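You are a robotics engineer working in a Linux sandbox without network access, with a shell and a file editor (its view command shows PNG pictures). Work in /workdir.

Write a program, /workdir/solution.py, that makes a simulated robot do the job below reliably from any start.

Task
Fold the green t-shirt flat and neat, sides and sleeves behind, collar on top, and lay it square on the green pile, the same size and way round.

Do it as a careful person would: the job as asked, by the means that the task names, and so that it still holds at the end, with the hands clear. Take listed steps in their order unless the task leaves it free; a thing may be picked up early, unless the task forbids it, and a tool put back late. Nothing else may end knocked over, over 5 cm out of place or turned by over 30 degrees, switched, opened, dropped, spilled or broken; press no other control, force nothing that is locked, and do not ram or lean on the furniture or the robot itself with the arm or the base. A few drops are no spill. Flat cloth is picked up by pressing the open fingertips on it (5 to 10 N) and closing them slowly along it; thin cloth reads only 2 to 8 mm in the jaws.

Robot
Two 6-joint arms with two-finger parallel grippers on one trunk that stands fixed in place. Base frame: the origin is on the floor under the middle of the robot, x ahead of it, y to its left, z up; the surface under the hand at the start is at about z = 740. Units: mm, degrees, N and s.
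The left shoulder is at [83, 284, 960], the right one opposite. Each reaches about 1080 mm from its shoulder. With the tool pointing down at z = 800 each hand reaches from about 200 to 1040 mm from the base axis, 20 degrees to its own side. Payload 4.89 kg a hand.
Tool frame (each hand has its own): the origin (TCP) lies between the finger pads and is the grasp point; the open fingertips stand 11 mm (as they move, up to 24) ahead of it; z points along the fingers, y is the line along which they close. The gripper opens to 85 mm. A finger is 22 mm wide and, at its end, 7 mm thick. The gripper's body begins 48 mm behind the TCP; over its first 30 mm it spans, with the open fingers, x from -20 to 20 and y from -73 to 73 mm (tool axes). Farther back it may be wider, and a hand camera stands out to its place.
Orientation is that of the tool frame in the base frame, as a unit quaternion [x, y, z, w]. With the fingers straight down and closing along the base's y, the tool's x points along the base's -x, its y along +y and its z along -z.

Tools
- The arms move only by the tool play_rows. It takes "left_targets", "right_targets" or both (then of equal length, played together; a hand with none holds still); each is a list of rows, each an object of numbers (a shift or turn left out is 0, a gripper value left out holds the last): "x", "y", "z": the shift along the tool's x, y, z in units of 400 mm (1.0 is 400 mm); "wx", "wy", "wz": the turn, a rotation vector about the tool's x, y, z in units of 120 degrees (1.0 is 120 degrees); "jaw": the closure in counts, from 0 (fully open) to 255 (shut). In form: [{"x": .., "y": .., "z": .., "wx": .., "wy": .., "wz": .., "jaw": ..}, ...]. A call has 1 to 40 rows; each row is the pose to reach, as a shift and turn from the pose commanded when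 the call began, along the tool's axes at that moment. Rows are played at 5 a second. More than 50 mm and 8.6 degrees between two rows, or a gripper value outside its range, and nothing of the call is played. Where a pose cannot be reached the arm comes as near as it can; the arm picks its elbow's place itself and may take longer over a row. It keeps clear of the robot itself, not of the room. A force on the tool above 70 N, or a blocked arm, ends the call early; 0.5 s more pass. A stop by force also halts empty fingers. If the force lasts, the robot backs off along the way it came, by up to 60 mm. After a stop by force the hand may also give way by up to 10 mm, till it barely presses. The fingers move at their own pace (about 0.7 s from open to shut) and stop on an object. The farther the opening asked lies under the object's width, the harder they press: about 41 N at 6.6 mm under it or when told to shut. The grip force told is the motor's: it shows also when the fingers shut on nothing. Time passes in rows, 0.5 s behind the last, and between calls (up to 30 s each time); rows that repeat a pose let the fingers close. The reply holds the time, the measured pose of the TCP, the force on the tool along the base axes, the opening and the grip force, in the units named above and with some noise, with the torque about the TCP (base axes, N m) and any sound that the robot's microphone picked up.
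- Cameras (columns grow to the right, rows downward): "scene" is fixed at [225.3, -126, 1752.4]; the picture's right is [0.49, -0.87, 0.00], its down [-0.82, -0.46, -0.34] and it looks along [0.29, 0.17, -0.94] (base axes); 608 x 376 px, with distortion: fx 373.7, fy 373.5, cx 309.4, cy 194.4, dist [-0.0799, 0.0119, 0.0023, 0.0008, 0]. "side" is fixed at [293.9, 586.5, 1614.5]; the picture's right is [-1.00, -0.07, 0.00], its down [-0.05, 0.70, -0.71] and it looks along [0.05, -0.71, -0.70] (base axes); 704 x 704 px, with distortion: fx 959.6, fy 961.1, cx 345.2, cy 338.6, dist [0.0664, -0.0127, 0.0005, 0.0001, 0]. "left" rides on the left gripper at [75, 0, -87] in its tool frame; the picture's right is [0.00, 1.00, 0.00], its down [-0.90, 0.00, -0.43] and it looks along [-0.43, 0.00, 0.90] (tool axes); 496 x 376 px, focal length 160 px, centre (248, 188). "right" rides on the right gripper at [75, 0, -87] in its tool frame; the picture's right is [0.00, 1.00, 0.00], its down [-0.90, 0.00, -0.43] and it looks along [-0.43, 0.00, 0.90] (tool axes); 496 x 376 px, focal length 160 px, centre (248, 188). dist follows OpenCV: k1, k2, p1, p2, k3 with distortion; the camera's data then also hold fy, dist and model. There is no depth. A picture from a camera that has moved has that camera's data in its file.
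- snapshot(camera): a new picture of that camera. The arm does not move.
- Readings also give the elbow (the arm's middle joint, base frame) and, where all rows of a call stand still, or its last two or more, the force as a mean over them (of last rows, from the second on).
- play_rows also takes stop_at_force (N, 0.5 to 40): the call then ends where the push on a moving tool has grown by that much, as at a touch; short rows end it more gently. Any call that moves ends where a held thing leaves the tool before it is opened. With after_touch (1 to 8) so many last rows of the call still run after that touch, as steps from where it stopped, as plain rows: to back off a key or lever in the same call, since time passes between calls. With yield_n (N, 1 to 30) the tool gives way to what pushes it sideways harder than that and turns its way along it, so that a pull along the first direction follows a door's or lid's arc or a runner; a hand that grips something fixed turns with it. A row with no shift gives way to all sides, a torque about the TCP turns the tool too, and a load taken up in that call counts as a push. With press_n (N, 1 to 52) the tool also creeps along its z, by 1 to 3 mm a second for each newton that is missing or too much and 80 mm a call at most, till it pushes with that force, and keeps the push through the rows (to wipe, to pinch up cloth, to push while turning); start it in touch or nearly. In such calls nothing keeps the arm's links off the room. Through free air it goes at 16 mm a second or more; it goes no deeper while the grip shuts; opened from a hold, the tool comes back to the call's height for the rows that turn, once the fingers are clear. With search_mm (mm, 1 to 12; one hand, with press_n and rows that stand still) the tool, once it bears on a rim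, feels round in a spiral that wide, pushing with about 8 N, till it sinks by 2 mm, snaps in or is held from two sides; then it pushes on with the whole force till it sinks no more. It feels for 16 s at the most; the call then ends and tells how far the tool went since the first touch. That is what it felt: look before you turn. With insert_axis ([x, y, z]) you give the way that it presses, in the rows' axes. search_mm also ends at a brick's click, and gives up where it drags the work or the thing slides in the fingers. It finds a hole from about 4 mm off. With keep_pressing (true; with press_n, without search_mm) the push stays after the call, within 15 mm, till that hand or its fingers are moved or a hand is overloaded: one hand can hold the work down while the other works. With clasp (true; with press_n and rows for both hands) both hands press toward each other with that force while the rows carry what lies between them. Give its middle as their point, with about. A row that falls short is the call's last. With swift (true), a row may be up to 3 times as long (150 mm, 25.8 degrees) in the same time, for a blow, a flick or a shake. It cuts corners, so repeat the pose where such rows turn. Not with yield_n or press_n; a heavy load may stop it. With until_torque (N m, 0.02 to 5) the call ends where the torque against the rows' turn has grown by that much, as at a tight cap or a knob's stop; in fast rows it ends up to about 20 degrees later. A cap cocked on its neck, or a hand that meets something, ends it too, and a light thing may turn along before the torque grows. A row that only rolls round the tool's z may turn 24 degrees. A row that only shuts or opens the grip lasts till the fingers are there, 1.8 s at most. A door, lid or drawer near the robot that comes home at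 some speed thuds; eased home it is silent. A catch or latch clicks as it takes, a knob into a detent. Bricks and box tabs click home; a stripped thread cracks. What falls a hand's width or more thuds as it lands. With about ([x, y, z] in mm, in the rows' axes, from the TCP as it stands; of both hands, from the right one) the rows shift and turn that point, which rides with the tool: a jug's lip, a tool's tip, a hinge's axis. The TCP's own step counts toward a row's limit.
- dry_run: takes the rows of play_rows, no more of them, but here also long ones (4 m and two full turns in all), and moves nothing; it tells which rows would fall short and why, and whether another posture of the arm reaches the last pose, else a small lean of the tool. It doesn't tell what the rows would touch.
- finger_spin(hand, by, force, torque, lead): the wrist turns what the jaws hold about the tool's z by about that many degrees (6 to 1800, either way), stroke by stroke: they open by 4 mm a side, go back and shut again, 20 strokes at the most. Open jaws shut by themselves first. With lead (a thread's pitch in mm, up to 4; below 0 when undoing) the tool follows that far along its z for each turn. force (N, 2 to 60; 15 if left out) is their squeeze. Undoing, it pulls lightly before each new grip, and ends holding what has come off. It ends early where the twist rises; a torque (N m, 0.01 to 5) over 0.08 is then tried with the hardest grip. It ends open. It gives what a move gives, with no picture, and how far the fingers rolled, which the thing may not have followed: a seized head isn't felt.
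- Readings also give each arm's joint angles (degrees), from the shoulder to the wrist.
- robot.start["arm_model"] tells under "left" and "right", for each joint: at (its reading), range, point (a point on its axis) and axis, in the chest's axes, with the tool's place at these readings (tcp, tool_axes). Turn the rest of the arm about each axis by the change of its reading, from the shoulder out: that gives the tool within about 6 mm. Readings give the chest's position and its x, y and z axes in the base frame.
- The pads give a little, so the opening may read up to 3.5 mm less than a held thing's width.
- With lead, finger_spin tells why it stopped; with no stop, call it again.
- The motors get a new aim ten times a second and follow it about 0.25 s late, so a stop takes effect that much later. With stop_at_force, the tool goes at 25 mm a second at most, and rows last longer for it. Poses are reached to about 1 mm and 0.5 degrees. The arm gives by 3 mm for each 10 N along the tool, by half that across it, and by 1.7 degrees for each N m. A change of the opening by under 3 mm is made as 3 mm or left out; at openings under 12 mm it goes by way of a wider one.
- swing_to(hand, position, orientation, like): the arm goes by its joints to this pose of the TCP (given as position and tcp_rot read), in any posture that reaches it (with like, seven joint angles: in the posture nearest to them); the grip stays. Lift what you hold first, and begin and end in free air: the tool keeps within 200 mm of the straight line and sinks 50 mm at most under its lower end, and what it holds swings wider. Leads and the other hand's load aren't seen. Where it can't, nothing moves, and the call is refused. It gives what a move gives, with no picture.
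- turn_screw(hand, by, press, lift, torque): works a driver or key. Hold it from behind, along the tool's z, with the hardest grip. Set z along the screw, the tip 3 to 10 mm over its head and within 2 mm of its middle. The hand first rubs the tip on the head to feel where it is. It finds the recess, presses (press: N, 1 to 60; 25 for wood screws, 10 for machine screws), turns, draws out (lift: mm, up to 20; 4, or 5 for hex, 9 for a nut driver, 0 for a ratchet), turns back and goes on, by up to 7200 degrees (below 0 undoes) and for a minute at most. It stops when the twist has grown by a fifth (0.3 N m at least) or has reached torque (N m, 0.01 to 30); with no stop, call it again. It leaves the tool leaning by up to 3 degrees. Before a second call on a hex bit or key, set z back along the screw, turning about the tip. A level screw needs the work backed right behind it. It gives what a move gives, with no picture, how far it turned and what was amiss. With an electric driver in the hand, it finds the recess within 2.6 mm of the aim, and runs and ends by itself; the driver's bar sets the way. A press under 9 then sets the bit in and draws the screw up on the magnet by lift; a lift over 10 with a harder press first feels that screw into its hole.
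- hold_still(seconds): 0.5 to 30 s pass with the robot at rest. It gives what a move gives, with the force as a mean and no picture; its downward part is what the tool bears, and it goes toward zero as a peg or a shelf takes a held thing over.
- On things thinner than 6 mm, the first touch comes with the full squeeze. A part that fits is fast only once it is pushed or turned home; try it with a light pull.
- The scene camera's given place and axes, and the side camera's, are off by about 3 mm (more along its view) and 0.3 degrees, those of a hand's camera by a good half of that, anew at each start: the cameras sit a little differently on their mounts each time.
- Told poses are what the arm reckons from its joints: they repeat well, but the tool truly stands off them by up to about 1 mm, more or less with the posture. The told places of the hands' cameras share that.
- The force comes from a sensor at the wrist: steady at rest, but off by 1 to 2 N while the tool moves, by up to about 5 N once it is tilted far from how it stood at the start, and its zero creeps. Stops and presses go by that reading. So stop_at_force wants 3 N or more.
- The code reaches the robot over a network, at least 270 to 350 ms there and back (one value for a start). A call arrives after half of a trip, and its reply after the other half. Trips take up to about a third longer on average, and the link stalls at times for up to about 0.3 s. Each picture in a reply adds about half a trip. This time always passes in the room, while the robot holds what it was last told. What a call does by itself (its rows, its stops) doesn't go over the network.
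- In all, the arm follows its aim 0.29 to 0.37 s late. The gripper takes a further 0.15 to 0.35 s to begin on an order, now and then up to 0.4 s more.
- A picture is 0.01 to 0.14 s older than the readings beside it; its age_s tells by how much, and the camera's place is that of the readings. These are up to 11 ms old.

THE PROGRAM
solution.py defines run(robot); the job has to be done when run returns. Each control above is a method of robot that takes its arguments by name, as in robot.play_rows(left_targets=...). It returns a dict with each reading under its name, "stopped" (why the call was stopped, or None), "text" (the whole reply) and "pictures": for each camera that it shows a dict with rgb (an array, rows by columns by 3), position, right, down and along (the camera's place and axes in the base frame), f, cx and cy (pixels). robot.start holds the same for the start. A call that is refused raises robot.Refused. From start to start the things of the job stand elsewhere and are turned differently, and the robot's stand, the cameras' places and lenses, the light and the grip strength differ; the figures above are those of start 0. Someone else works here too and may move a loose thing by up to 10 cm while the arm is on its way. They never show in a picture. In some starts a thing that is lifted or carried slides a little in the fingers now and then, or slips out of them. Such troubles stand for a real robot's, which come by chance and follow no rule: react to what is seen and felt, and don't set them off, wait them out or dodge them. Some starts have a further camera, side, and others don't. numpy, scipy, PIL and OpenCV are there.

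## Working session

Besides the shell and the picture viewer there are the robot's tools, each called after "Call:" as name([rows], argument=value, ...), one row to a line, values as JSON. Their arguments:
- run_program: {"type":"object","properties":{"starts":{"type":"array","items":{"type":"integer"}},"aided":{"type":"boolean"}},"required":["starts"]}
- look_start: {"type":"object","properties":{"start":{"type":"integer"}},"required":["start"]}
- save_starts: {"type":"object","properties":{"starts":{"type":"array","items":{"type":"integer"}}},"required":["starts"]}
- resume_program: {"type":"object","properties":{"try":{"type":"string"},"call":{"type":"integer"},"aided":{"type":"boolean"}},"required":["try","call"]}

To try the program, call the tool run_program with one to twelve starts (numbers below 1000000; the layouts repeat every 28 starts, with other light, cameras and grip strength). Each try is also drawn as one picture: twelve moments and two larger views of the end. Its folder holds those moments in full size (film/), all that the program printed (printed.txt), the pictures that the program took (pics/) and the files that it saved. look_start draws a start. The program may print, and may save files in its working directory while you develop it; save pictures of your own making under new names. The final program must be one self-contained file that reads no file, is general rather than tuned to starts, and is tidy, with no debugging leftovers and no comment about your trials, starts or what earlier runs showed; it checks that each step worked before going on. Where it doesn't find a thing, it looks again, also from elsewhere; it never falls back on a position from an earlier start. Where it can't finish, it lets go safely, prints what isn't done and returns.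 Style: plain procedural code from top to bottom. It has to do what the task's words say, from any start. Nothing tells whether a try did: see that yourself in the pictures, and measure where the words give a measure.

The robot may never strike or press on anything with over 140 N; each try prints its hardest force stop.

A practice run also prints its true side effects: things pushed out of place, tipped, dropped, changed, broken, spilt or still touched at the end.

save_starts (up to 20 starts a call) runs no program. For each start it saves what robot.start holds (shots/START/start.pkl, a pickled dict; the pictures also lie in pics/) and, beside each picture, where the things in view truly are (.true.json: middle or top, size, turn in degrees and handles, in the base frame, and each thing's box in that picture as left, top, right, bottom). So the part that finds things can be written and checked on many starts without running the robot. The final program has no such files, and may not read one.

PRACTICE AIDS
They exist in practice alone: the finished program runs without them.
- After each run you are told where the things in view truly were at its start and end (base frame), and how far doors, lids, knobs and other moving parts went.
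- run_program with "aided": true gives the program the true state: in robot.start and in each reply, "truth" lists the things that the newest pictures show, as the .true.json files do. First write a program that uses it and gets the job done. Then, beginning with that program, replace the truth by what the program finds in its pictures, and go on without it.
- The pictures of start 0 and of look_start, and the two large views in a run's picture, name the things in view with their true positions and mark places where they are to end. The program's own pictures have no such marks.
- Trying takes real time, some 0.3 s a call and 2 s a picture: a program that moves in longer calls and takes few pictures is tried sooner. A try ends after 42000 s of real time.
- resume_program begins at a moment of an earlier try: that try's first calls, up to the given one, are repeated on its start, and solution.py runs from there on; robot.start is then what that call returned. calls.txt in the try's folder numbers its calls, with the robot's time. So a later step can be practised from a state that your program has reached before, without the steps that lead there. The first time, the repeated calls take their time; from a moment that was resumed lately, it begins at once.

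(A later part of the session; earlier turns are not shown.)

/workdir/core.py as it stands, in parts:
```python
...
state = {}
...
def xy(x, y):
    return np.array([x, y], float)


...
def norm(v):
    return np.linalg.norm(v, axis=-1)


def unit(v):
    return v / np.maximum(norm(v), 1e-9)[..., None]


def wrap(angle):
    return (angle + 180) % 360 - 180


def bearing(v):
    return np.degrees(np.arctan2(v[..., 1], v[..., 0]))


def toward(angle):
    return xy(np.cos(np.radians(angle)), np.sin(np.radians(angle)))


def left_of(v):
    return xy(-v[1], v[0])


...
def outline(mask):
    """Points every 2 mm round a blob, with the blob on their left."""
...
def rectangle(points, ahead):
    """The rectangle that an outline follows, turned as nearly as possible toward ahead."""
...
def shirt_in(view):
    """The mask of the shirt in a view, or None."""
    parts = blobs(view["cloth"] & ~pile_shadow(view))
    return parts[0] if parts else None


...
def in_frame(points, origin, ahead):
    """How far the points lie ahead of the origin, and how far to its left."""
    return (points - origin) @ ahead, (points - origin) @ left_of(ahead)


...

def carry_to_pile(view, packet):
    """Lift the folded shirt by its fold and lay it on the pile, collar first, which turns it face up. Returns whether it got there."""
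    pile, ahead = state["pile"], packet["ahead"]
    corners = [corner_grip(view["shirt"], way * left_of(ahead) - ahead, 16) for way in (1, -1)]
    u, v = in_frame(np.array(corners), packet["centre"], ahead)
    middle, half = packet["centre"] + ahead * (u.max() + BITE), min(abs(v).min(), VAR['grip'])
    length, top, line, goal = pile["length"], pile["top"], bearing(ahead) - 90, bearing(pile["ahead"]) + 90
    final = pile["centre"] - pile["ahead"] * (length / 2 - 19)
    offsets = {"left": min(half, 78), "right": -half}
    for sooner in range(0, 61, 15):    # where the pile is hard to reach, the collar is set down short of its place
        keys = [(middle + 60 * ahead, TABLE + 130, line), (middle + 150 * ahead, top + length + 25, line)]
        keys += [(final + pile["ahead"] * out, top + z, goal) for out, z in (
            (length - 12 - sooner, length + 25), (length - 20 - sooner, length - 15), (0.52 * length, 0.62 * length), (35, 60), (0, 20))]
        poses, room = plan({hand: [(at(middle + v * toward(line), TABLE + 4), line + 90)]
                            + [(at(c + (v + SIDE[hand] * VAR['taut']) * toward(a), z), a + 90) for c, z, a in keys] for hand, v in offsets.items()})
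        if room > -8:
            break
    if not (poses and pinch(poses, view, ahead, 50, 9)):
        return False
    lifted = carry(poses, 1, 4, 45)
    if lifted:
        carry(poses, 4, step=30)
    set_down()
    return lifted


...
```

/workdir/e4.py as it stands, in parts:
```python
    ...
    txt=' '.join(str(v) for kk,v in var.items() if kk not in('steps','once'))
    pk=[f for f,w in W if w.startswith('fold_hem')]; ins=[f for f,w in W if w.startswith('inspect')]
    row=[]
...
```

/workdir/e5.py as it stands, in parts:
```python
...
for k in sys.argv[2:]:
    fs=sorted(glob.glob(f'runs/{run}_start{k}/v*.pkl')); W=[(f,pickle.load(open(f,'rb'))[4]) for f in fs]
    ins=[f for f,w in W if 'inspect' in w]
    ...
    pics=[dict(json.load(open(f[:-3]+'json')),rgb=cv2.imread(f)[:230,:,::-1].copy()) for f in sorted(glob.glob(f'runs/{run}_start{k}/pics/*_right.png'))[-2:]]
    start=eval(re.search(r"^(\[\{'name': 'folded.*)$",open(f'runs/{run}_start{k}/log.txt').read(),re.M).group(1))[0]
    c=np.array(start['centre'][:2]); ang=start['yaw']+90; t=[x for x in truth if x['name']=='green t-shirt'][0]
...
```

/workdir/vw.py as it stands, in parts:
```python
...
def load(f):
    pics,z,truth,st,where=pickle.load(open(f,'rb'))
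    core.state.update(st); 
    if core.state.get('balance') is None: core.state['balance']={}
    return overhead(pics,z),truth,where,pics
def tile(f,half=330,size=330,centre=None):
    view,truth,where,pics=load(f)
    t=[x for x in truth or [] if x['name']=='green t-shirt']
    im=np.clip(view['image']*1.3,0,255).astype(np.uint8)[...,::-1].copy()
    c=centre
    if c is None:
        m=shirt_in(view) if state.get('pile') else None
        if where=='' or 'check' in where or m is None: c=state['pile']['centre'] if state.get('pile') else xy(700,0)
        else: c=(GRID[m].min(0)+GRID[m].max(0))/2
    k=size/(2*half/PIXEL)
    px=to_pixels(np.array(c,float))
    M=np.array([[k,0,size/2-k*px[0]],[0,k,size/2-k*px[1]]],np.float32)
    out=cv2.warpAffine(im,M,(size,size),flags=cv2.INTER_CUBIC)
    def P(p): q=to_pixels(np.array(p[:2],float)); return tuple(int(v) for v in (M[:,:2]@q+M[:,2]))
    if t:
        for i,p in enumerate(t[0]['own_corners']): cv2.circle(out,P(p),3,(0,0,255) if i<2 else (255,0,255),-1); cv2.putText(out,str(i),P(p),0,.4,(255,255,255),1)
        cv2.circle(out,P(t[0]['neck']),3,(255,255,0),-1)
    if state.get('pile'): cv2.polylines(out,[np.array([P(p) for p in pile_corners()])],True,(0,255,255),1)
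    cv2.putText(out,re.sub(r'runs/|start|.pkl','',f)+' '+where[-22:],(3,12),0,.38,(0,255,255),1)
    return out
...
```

View /workdir/pics/e5.png

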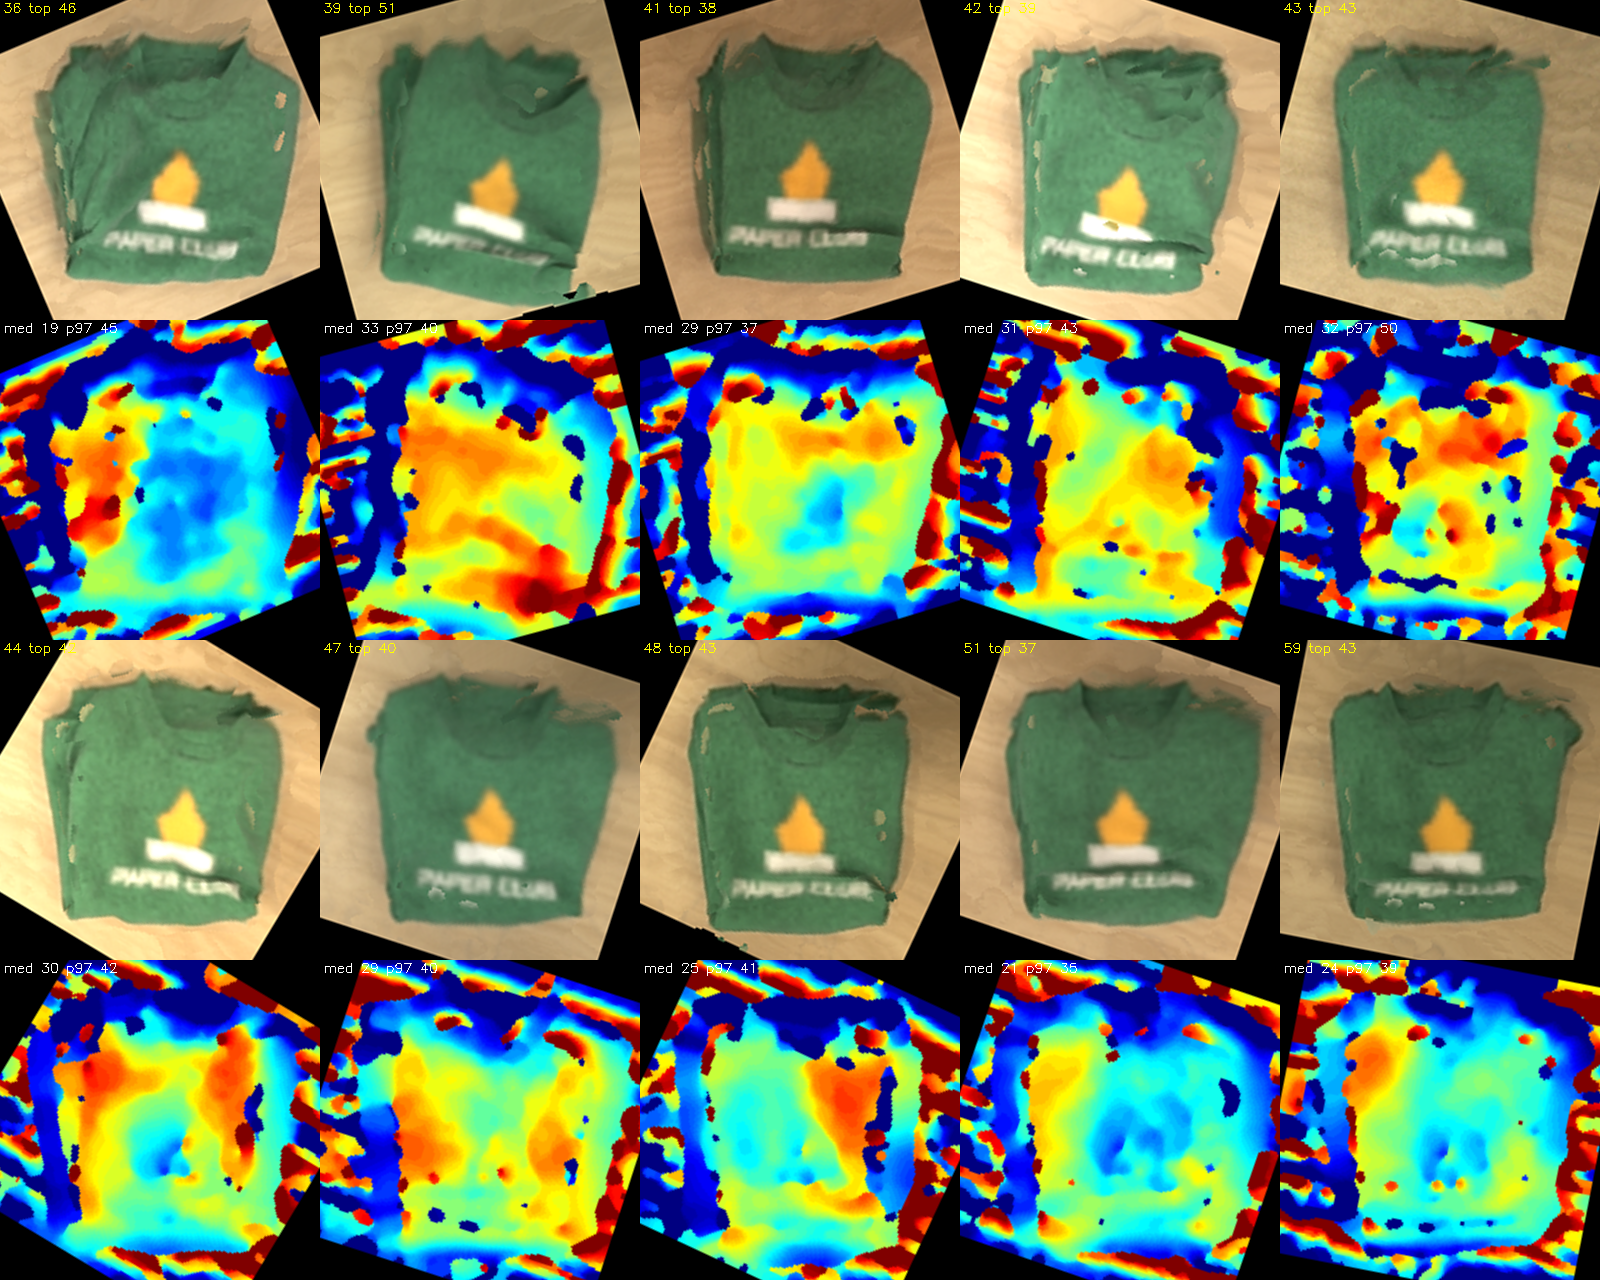

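View /workdir/pics/a.png

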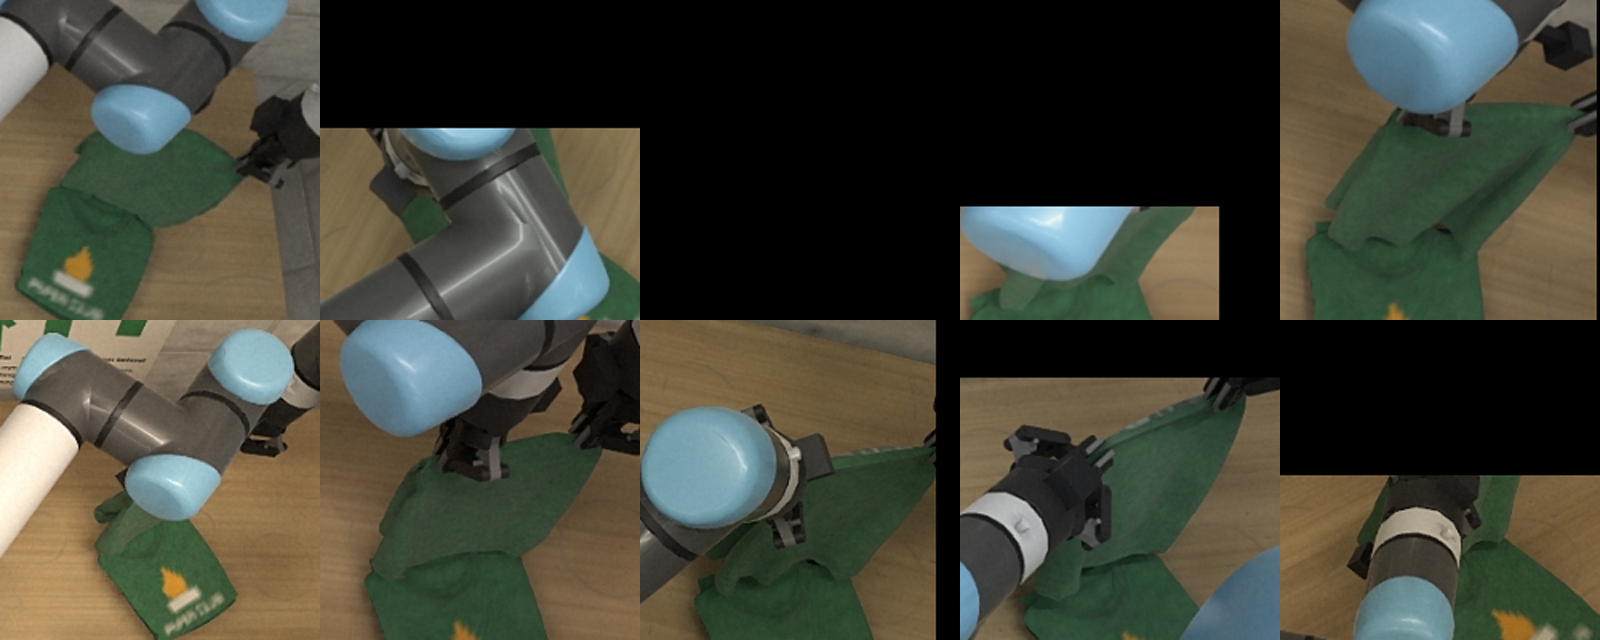

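```bash
cd /workdir; cat > e6.py <<'P'
import glob,pickle,sys,re,numpy as np
from vw import *
run=sys.argv[1]; tiles=[]
np.set_printoptions(precision=0,suppress=True,linewidth=200)
for k in sys.argv[2:]:
    L=open(f'runs/{run}_start{k}/log.txt').read().split('\n')
    rows=[l for l in L if l.startswith('#') and 'carry_to_pile' in l]
    if not rows: continue
    def P(l): m=re.findall(r'[lr] (\[.*?\]) F(\[.*?\]) o(\S+)',l); return [np.array(eval(x[0])) for x in m],[float(x[2]) for x in m]
    calls=[l for l in open(f'runs/{run}_start{k}/calls.txt')]
    pin=[l for l in rows if l.split()[2].endswith('pinch')][-1]; car=[l for l in rows if l.split()[2].endswith('carry')]
    fs=sorted(glob.glob(f'runs/{run}_start{k}/v*.pkl')); W=[(f,pickle.load(open(f,'rb'))[4]) for f in fs]
    view,truth,where,pics=load([f for f,w in W if w.startswith('fold_hem')][-1]); t=[x for x in truth if x['name']=='green t-shirt'][0]
    mask=shirt_in(view); pts=outline(mask); r=rectangle(pts,xy(0,1))
    F=lambda q:np.array(in_frame(np.array(q[:2],float),r['centre'],r['ahead']))
    g,o=P(pin)
    print(k,'ahead %.1f'%bearing(r['ahead']),'open',o,'tcp',F(g[0]),F(g[1]),'neck',F(t['neck']),'hem',*map(F,t['own_corners'][:2]),'sleeves',*map(F,t['own_corners'][2:]),'fold corners',*sorted(map(F,t['corners']),key=lambda q:q[0])[:2])
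    h=eval(re.search(r'hang (.*)','\n'.join(L)).group(1)); g,o=P(car[0]); m=(g[0]+g[1])/2; lf=unit((g[0]-g[1])[:2]); ah=-left_of(lf)
    H=lambda q:np.array([(q[:2]-m[:2])@ah,(q[:2]-m[:2])@lf,q[2]-m[2]+24])
    print('    hang span %.0f dz %.0f'%(norm((g[0]-g[1])[:2]),g[0][2]-g[1][2]),o,'neck',H(np.array(h[2])),'hem',*[H(np.array(q)) for q in h[0][:2]],'sleeves',*[H(np.array(q)) for q in h[0][2:]])
    start=eval(re.search(r"^(\[\{'name': 'folded.*)$",'\n'.join(L),re.M).group(1))[0]; c=np.array(start['centre'][:2]); a=toward(start['yaw']+90)
    G=lambda q:np.array(in_frame(np.array(q[:2],float),c,a))
    v2,tr,_,_=load([f for f,w in W if 'inspect' in w][-1]); t2=[x for x in tr if x['name']=='green t-shirt'][0]; g,o=P(car[-1])
    print('    laid tcp',G(g[0]),G(g[1]),'z',g[0][2]-781,g[1][2]-781,'neck',G(t2['neck']),'hem',*map(G,t2['own_corners'][:2]),'sleeves',*map(G,t2['own_corners'][2:]),'fold corners',*sorted(map(G,t2['corners']),key=lambda q:q[0])[:2], 'pile err',G(state['pile']['centre']),'%.1f'%wrap(bearing(state['pile']['ahead'])-bearing(a)))
    i=L.index(rows[0]); print('   ',L[i-2].strip()[:150]); print('   ',L[i-1].strip()[:150])
P
python3 e6.py 012 36 39 41 42 43 44 47 48 51 59; python3 - <<'P'
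import glob,pickle,numpy as np,cv2
from vw import *
ims=[]
for k in (36,39,41,42,43,44,47,48,51,59,62):
    fs=sorted(glob.glob(f'runs/012_start{k}/v*.pkl')); W=[(f,pickle.load(open(f,'rb'))[4]) for f in fs]
    i=[n for n,(f,w) in enumerate(W) if w.startswith('fold_sides')]
    ims.append([tile(W[i[0]-1][0],300,300),tile(W[i[-1]][0],300,300),tile([f for f,w in W if w.startswith('fold_hem')][-1],170,300)])
ims.append([ims[0][0]*0]*3)
cv2.imwrite('pics/b.png',np.vstack([np.hstack(ims[i]+ims[i+1]) for i in range(0,12,2)]))
P
```

```text
36 ahead 87.7 open [8.0, 7.2] tcp [-87. -79.] [-86.  94.] neck [113.   0.] hem [74. -5.] [91. 13.] sleeves [ -3. -21.] [ 19. -34.] fold corners [-113.  104.] [-109.  -98.]
    hang span 168 dz 2 [6.4, 6.4] neck [  25.  -16. -231.] hem [ -10.   44. -203.] [ -15.  -97. -227.] sleeves [  -3.   -3. -147.] [  -2.   36. -138.]
    laid tcp [-101.   76.] [-101.  -92.] z 41.0 40.0 neck [119. -27.] hem [79. 40.] [  88. -105.] sleeves [ 43. -17.] [26. 33.] fold corners [-112. -105.] [-112.   94.] pile err [-4. -3.] 0.3
    left [(8, 0, -165), (9, 0, -165), (9, 0, -165), (2, 6, -72), (24, 6, -71), (93, 0, -69), (130, 0, -67), (97, 0, -66)]
    right [(43, 15, -53), (130, 21, -52), (52, 21, -56), (129, 0, 79), (130, 0, 79), (119, 0, 77), (43, 0, 73), (15, 0, 71)]
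39 ahead 75.7 open [7.7, 9.6] tcp [-78. -70.] [-77.  77.] neck [105.  23.] hem [101.   1.] [104.  40.] sleeves [-51.  48.] [55.  8.] fold corners [-128.   90.] [-100. -107.]
    hang span 144 dz 2 [6.4, 8.0] neck [  24.  -35. -211.] hem [  -0.   40. -207.] [ -19.  -81. -194.] sleeves [ -0. -61. -60.] [  16.    8. -168.]
    laid tcp [-101.   64.] [-99. -83.] z 46.89999999999998 49.0 neck [ 94. -45.] hem [80. 38.] [ 47. -80.] sleeves [-61. -54.] [60. -8.] fold corners [-137.  -87.] [-111.   99.] pile err [-4. -5.] -0.6
    left [(44, 0, -8), (130, 0, -13), (82, 0, -20), (28, 29, 107), (14, 22, 107), (10, 0, 109), (104, 0, 111), (103, 0, 112)]
    right [(39, 23, -59), (36, 29, -59), (7, 39, -60), (128, 7, 81), (124, 13, 83), (104, 29, 91), (105, 29, 91), (95, 30, 91)]
41 ahead 84.5 open [6.5, 4.3] tcp [-86. -78.] [-85.  83.] neck [106.  12.] hem [108.  -6.] [117.  46.] sleeves [ 2. 40.] [42. 31.] fold corners [-111.   88.] [-106.  -93.]
    hang span 169 dz -9 [4.7, 4.0] neck [  31.   12. -206.] hem [  25.   57. -204.] [ -33. -110. -217.] sleeves [   2.  -80. -135.] [  18.   -3. -159.]
    laid tcp [-102.   72.] [-101.  -83.] z 45.299999999999955 42.60000000000002 neck [110. -14.] hem [92. 54.] [  78. -114.] sleeves [ 32. -87.] [ 53. -30.] fold corners [-113.  -95.] [-113.   89.] pile err [-3. -7.] -0.7
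    left [(9, 0, -165), (9, 0, -165), (9, 6, -165), (-3, 76, -75), (-6, 76, -75), (2, 29, -73), (27, 14, -72), (32, 6, -71)]
    right [(41, 19, -39), (46, 21, -40), (10, 40, -44), (24, 0, 82), (48, 0, 82), (130, 0, 81), (129, 0, 80), (99, 0, 79)]
42 ahead 80.4 open [6.8, 7.5] tcp [-88. -67.] [-85.  73.] neck [91.  9.] hem [108.  21.] [129.  12.] sleeves [-19. -29.] [-1. 11.] fold corners [-128.   78.] [-106.  -99.]
    hang span 146 dz 1 [6.0, 6.4] neck [  36.  -18. -202.] hem [ -16.    5. -213.] [  -4.  -44. -229.] sleeves [  -0.   28. -105.] [  -5.    0. -152.]
    laid tcp [-102.   60.] [-107.  -83.] z 42.60000000000002 44.200000000000045 neck [ 93. -21.] hem [88.  7.] [ 93. -54.] sleeves [ 2. 13.] [41. -7.] fold corners [-127.  -76.] [-118.   92.] pile err [-5. -5.] 0.3
    left [(44, 0, -4), (130, 0, -10), (130, 0, -18), (16, 13, 136), (8, 6, 137), (48, 0, 144), (55, 0, 149), (48, 0, 151)]
    right [(37, 27, -58), (73, 29, -59), (46, 39, -59), (98, 14, 111), (115, 21, 115), (104, 29, 123), (104, 30, 128), (91, 29, 131)]
43 ahead 91.0 open [6.8, 6.8] tcp [-88. -76.] [-87.  81.] neck [103.  -1.] hem [112.  -6.] [117.  20.] sleeves [-69.  49.] [48. 13.] fold corners [-114.   89.] [-109.  -83.]
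    hang span 160 dz -1 [4.3, 6.0] neck [  17.   -3. -224.] hem [ -24.   49. -222.] [ -20.  -48. -219.] sleeves [ -7. -43. -52.] [   4.    3. -179.]
    laid tcp [-101.   72.] [-102.  -87.] z 43.0 45.299999999999955 neck [103.  -6.] hem [79. 51.] [ 91. -58.] sleeves [-51. -56.] [71. -3.] fold corners [-114.  -90.] [-110.   84.] pile err [-4. -3.] -0.0
    left [(44, 0, -5), (130, 0, -11), (130, 0, -20), (104, 0, 133), (103, 0, 133), (85, 0, 139), (66, 0, 145), (57, 0, 148)]
    right [(41, 19, -55), (25, 21, -56), (17, 39, -57), (115, 21, 103), (115, 21, 103), (116, 21, 106), (116, 21, 109), (95, 21, 111)]
44 ahead 83.7 open [5.5, 7.8] tcp [-84. -68.] [-83.  76.] neck [107.   5.] hem [106.  -5.] [98. 30.] sleeves [ -1. -42.] [-5.  9.] fold corners [-116.   94.] [-107.  -99.]
    hang span 140 dz 0 [4.1, 6.7] neck [  19.  -18. -225.] hem [  -9.   90. -209.] [  -1.  -59. -226.] sleeves [ -22.   20. -135.] [   9.   13. -152.]
    laid tcp [-101.   63.] [-103.  -75.] z 41.700000000000045 43.200000000000045 neck [111. -31.] hem [81. 83.] [ 87. -71.] sleeves [26.  6.] [36.  6.] fold corners [-114.   96.] [-113.  -99.] pile err [-5. -4.] 0.3
    left [(9, 0, -165), (9, 0, -165), (9, 0, -165), (14, 0, -22), (32, 0, -22), (73, 0, -16), (100, 0, -9), (99, 0, -7)]
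    right [(39, 23, -55), (130, 29, -53), (76, 29, -56), (128, 6, 123), (128, 6, 123), (116, 7, 129), (96, 6, 135), (86, 6, 139)]
47 ahead 85.7 open [7.2, 7.2] tcp [-89. -69.] [-89.  77.] neck [105.   2.] hem [102.  -4.] [91. 22.] sleeves [  7. -34.] [16. 66.] fold corners [-113.   97.] [-111.  -86.]
    hang span 143 dz -1 [6.0, 6.0] neck [  21.  -16. -223.] hem [  -5.   70. -225.] [ -15.  -81. -217.] sleeves [ -18.   -6. -154.] [   9.  -28. -167.]
    laid tcp [-98.  66.] [-101.  -81.] z 47.39999999999998 47.700000000000045 neck [110. -13.] hem [84. 75.] [  76. -107.] sleeves [ 41. -12.] [ 57. -32.] fold corners [-118.   84.] [-114.  -98.] pile err [-4. -4.] -0.1
    left [(10, 0, -164), (9, 0, -165), (9, 0, -165), (0, 0, -25), (18, 0, -24), (62, 0, -18), (93, 0, -13), (69, 6, -12)]
    right [(39, 23, -47), (121, 21, -50), (105, 21, -54), (130, 0, 121), (130, 0, 121), (103, 7, 133), (64, 13, 146), (35, 13, 152)]
48 ahead 80.7 open [7.7, 7.3] tcp [-85. -78.] [-84.  83.] neck [96. 13.] hem [112.   1.] [117.  21.] sleeves [  0. -38.] [-7. 70.] fold corners [-124.   85.] [-107.  -92.]
    hang span 176 dz 1 [6.4, 5.9] neck [  39.    3. -207.] hem [ -13.   33. -201.] [ -22.  -88. -225.] sleeves [  -1.   -5. -155.] [  28.  -60. -129.]
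    laid tcp [-102.   88.] [-101.  -81.] z 45.60000000000002 42.5 neck [98. -4.] hem [86. 43.] [  85. -106.] sleeves [ 43. -14.] [ 32. -54.] fold corners [-122.  -82.] [-121.   90.] pile err [-4. -1.] 0.3
    left [(8, 0, -165), (9, 0, -165), (9, 0, -165), (9, 39, -22), (21, 39, -22), (20, 29, -17), (12, 21, -12), (18, 22, -10)]
    right [(41, 19, -44), (130, 21, -45), (43, 21, -49), (91, 0, 131), (107, 0, 132), (90, 0, 137), (71, 0, 144), (62, 0, 147)]
51 ahead 91.5 open [8.8, 8.2] tcp [-77. -68.] [-76.  77.] neck [114.  -5.] hem [99.  1.] [113.  29.] sleeves [ -5. -27.] [14. 62.] fold corners [-110.  -94.] [-99.  97.]
    hang span 173 dz -8 [7.1, 6.1] neck [  24.  -24. -212.] hem [  -1.   53. -208.] [ -15. -110. -204.] sleeves [  -3.  -37. -134.] [  13.  -34. -151.]
    laid tcp [-102.   87.] [-100.  -72.] z 40.89999999999998 42.799999999999955 neck [115. -10.] hem [95. 70.] [  72. -116.] sleeves [ 42. -35.] [ 61. -28.] fold corners [-115. -101.] [-110.   92.] pile err [-3. -3.] -0.1
    left [(17, 0, -162), (9, 0, -165), (9, 0, -165), (-6, 76, -21), (-8, 75, -21), (4, 61, -16), (1, 50, -12), (2, 49, -10)]
    right [(39, 23, -35), (130, 21, -36), (110, 21, -42), (89, 0, 138), (88, 0, 138), (69, 0, 144), (47, 0, 152), (36, 0, 155)]
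59 ahead 88.2 open [6.8, 6.5] tcp [-93. -78.] [-93.  89.] neck [96.  5.] hem [103.   4.] [131.  20.] sleeves [-17. -44.] [-2. 48.] fold corners [-115.   94.] [-111.  -96.]
    hang span 192 dz -8 [5.2, 4.7] neck [  18.   21. -199.] hem [  29.   59. -213.] [ -22. -112. -236.] sleeves [  -2.   13. -118.] [   4.  -31. -127.]
    laid tcp [-104.   89.] [-101.  -88.] z 42.5 40.299999999999955 neck [108.  -1.] hem [114.  69.] [  91. -113.] sleeves [23.  8.] [ 37. -36.] fold corners [-114.   85.] [-105. -102.] pile err [-4. -2.] 0.1
    left [(8, 0, -165), (9, 0, -165), (9, 0, -165), (-4, 75, -33), (-5, 76, -32), (14, 50, -28), (24, 39, -24), (6, 29, -22)]
    right [(43, 15, -38), (130, 21, -40), (109, 21, -44), (100, 0, 127), (119, 0, 128), (103, 0, 133), (85, 0, 139), (76, 0, 142)]
```

View /workdir/pics/b.png

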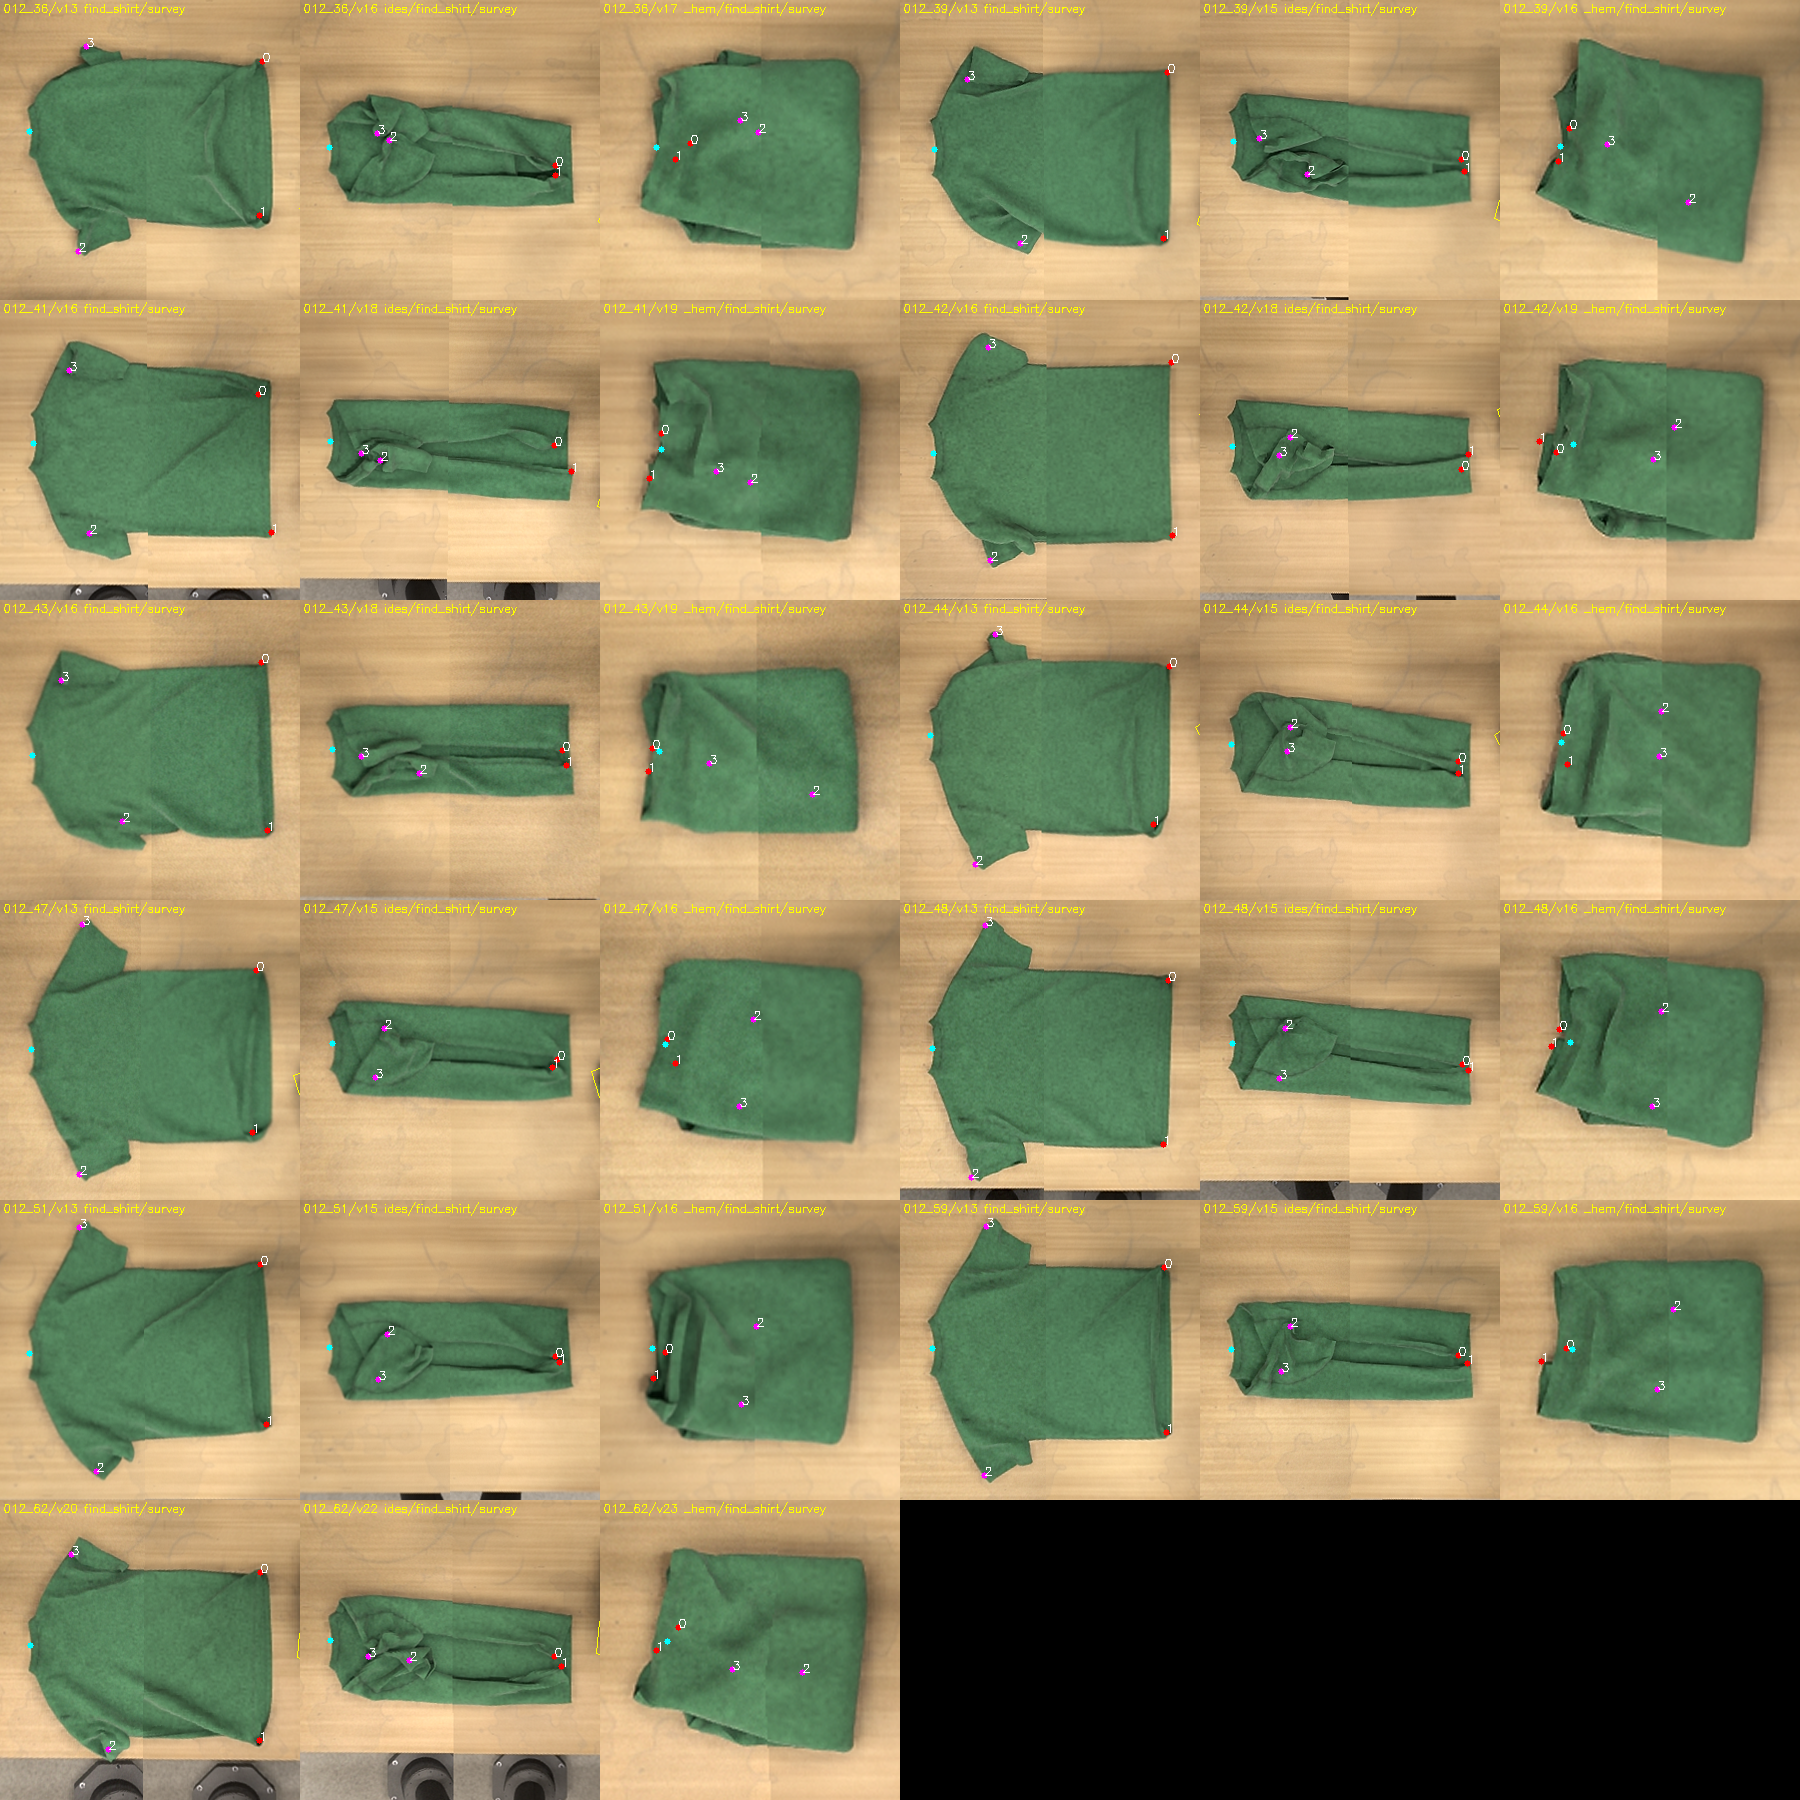

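```bash
cd /workdir; cat > e7.py <<'P'
import glob,re,sys,numpy as np
from core import *
np.set_printoptions(precision=0,suppress=True,linewidth=200)
for d in sorted(glob.glob('runs/01[12]_start*'))+sorted(glob.glob('runs/008_start*'))+sorted(glob.glob('runs/01[3-9]_start*')):
    L=open(d+'/log.txt').read().split('\n'); 
    def P(l): m=re.findall(r'[lr] (\[.*?\]) F(\[.*?\]) o(\S+)',l); return [np.array(eval(x[0])) for x in m]
    i=0
    while i<len(L):
        if L[i].startswith('#') and 'lay_by_hem' in L[i]:
            j=i; rows=[]
            while j<len(L) and not (L[j].strip().startswith('view') and 'truth' in L[j] and 'still' not in L[j] and 'pile' not in L[j]):
                if L[j].startswith('#') and 'lay_by_hem' in L[j]: rows.append(L[j])
                j+=1
            if j>=len(L): break
            m=re.search(r'truth (\[\[.*\]\]) neck (\[.*?\]) open (\S+) top (\S+)',L[j]); oc=np.array(eval(m.group(1)))[:,:2]; neck=np.array(eval(m.group(2)))[:2]
            o=(oc[0]+oc[1])/2; a=unit(neck-o); sl=sorted((np.array(in_frame(q,o,a)) for q in oc[2:]),key=lambda q:q[1])
            car=[r for r in rows if r.split()[2].endswith('carry')]
            if len(car)>=3 and float(m.group(3))>.7:
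                g=P(car[1]); mid=(g[0]+g[1])/2; e=P(car[-1]); ts=[float(re.search(r't=(\S+)',c).group(1)) for c in car]
                print(d[5:],'top',mid,'skew %3.0f'%bearing((g[0]-g[1])[:2]),'drag %3.0f'%(mid[1]-(e[0][1]+e[1][1])/2+14-475),'dt',np.diff(ts),'far',sl[0],'near',sl[1],'hem %.0f len %.0f'%(norm(oc[0]-oc[1]),norm(neck-o)),m.group(3),m.group(4), 'hem0 far' if oc[0][0]>oc[1][0] else 'hem0 near')
            i=j
        i+=1
P
python3 e7.py
```

```text
011_start24 top [ 642.  386. 1249.] skew   3 drag  90 dt [8. 6.] far [ 407. -149.] near [368. 255.] hem 323 len 467 0.93 765.0 hem0 far
011_start26 top [ 555.  386. 1249.] skew   3 drag  91 dt [8. 2. 8.] far [ 395. -132.] near [360. 257.] hem 329 len 465 0.89 780.0 hem0 far
011_start27 top [ 636.  386. 1248.] skew  16 drag  88 dt [8. 5.] far [ 402. -159.] near [363. 246.] hem 338 len 466 0.94 763.0 hem0 far
011_start28 top [ 556.  413. 1250.] skew  16 drag  92 dt [8. 6.] far [ 374. -159.] near [345. 236.] hem 325 len 442 0.88 765.0 hem0 far
011_start29 top [ 555.  409. 1251.] skew  15 drag  93 dt [7. 2. 9.] far [ 404. -170.] near [349. 233.] hem 333 len 471 0.92 762.0 hem0 far
011_start30 top [ 590.  499. 1246.] skew   4 drag  87 dt [9. 6.] far [ 366. -251.] near [327. 162.] hem 320 len 461 0.91 767.0 hem0 far
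011_start31 top [ 640.  386. 1250.] skew   3 drag  90 dt [7. 5.] far [ 414. -167.] near [347. 176.] hem 333 len 473 0.91 771.0 hem0 far
011_start34 top [ 808.  445. 1246.] skew  14 drag   4 dt [7. 5.] far [ 407. -171.] near [328. 162.] hem 317 len 471 0.88 771.0 hem0 far
011_start35 top [ 589.  387. 1250.] skew  16 drag  92 dt [7. 6.] far [ 363. -246.] near [362. 248.] hem 343 len 464 0.93 769.0 hem0 far
012_start36 top [ 557.  514. 1246.] skew   4 drag  90 dt [9. 6.] far [ 354. -173.] near [358. 237.] hem 309 len 462 0.85 768.0 hem0 far
012_start39 top [ 691.  526. 1246.] skew  40 drag  82 dt [8. 6.] far [ 400. -141.] near [285. 183.] hem 331 len 463 0.86 766.0 hem0 far
012_start41 top [ 762.  453. 1243.] skew   3 drag  86 dt [7. 7.] far [ 407. -151.] near [338. 170.] hem 276 len 465 0.89 765.0 hem0 far
012_start42 top [ 639.  532. 1246.] skew  28 drag  88 dt [8. 7.] far [ 384. -236.] near [280. 150.] hem 314 len 472 0.84 771.0 hem0 far
012_start42 top [ 639.  532. 1246.] skew  28 drag  87 dt [7. 6.] far [ 364. -210.] near [366. 216.] hem 346 len 477 0.92 774.0 hem0 far
012_start43 top [ 556.  591. 1246.] skew  40 drag  39 dt [8. 6.] far [ 387. -145.] near [275. 133.] hem 327 len 453 0.84 767.0 hem0 far
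012_start43 top [ 555.  591. 1246.] skew  40 drag  39 dt [7. 6.] far [ 400. -149.] near [290. 139.] hem 336 len 463 0.87 767.0 hem0 far
012_start44 top [ 556.  500. 1246.] skew   4 drag  90 dt [8. 6.] far [ 343. -208.] near [361. 255.] hem 317 len 462 0.92 773.0 hem0 far
012_start45 top [ 558.  384. 1245.] skew   4 drag  88 dt [8. 7.] far [ 395. -125.] near [316.  87.] hem 237 len 458 0.76 787.0 hem0 far
012_start47 top [ 556.  395. 1248.] skew   4 drag  90 dt [8. 6.] far [ 346. -251.] near [348. 250.] hem 323 len 446 0.95 762.0 hem0 far
012_start48 top [ 697.  385. 1251.] skew   3 drag  89 dt [7. 6.] far [ 376. -253.] near [376. 252.] hem 327 len 469 0.97 765.0 hem0 far
012_start51 top [ 637.  366. 1243.] skew   4 drag  68 dt [8. 6.] far [ 359. -248.] near [343. 241.] hem 319 len 467 0.93 763.0 hem0 far
012_start59 top [ 636.  385. 1250.] skew   3 drag  88 dt [7. 6.] far [ 359. -244.] near [361. 254.] hem 330 len 465 0.95 763.0 hem0 far
012_start62 top [ 777.  465. 1247.] skew  26 drag  54 dt [7. 6.] far [ 386. -186.] near [293. 201.] hem 335 len 460 0.87 768.0 hem0 far
008_start12 top [ 718.  487. 1246.] skew   5 drag  96 dt [7. 6.] far [ 379. -199.] near [354. 190.] hem 314 len 470 0.89 777.0 hem0 far
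008_start13 top [ 765.  460. 1249.] skew  17 drag  89 dt [7. 5.] far [ 387. -175.] near [350. 249.] hem 313 len 459 0.91 768.0 hem0 far
008_start14 top [ 581.  459. 1257.] skew  25 drag  14 dt [7. 6.] far [ 389. -174.] near [367. 173.] hem 319 len 470 0.86 779.0 hem0 far
008_start15 top [ 571.  502. 1264.] skew  31 drag -50 dt [6. 6.] far [ 381. -197.] near [379. 171.] hem 320 len 448 0.83 789.0 hem0 far
008_start15 top [ 556.  387. 1276.] skew   4 drag -167 dt [5. 5.] far [ 371. -231.] near [396. 145.] hem 318 len 317 0.77 778.0 hem0 far
008_start15 top [ 553.  473. 1264.] skew   5 drag -82 dt [6. 5.] far [ 352. -185.] near [398. 141.] hem 317 len 390 0.83 773.0 hem0 far
008_start15 top [ 554.  484. 1264.] skew   8 drag -70 dt [6. 5.] far [ 352. -194.] near [365. 240.] hem 327 len 421 0.87 781.0 hem0 far
008_start16 top [ 562.  490. 1250.] skew  23 drag  76 dt [7. 6.] far [ 413. -156.] near [349. 235.] hem 349 len 469 0.91 762.0 hem0 far
008_start17 top [ 456.  391. 1251.] skew   2 drag  96 dt [8. 6.] far [288. -97.] near [396. 196.] hem 317 len 474 0.84 768.0 hem0 far
008_start18 top [ 557.  487. 1249.] skew   4 drag  91 dt [8. 6.] far [ 411. -164.] near [375. 253.] hem 318 len 472 0.91 766.0 hem0 far
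008_start20 top [ 605.  372. 1254.] skew   9 drag  74 dt [6. 6.] far [ 329. -162.] near [293. 194.] hem 252 len 394 0.76 802.0 hem0 near
008_start22 top [ 635.  390. 1251.] skew  16 drag  94 dt [8. 6.] far [ 412. -122.] near [348. 173.] hem 323 len 470 0.89 767.0 hem0 far
```

```bash
cd /workdir; python3 - <<'P'
import glob,pickle,numpy as np,cv2
from vw import *
rows=[]
for k in (41,42,43,45,62):
    fs=sorted(glob.glob(f'runs/012_start{k}/v*.pkl')); W=[(f,pickle.load(open(f,'rb'))[4]) for f in fs]
    ims=[tile(f,340,290) for f,w in W if w=='find_shirt/survey'][1:7]
    rows.append(np.hstack(ims+[ims[0]*0]*(6-len(ims))))
cv2.imwrite('pics/b.png',np.vstack(rows))
P
```

```text
(no output)
```

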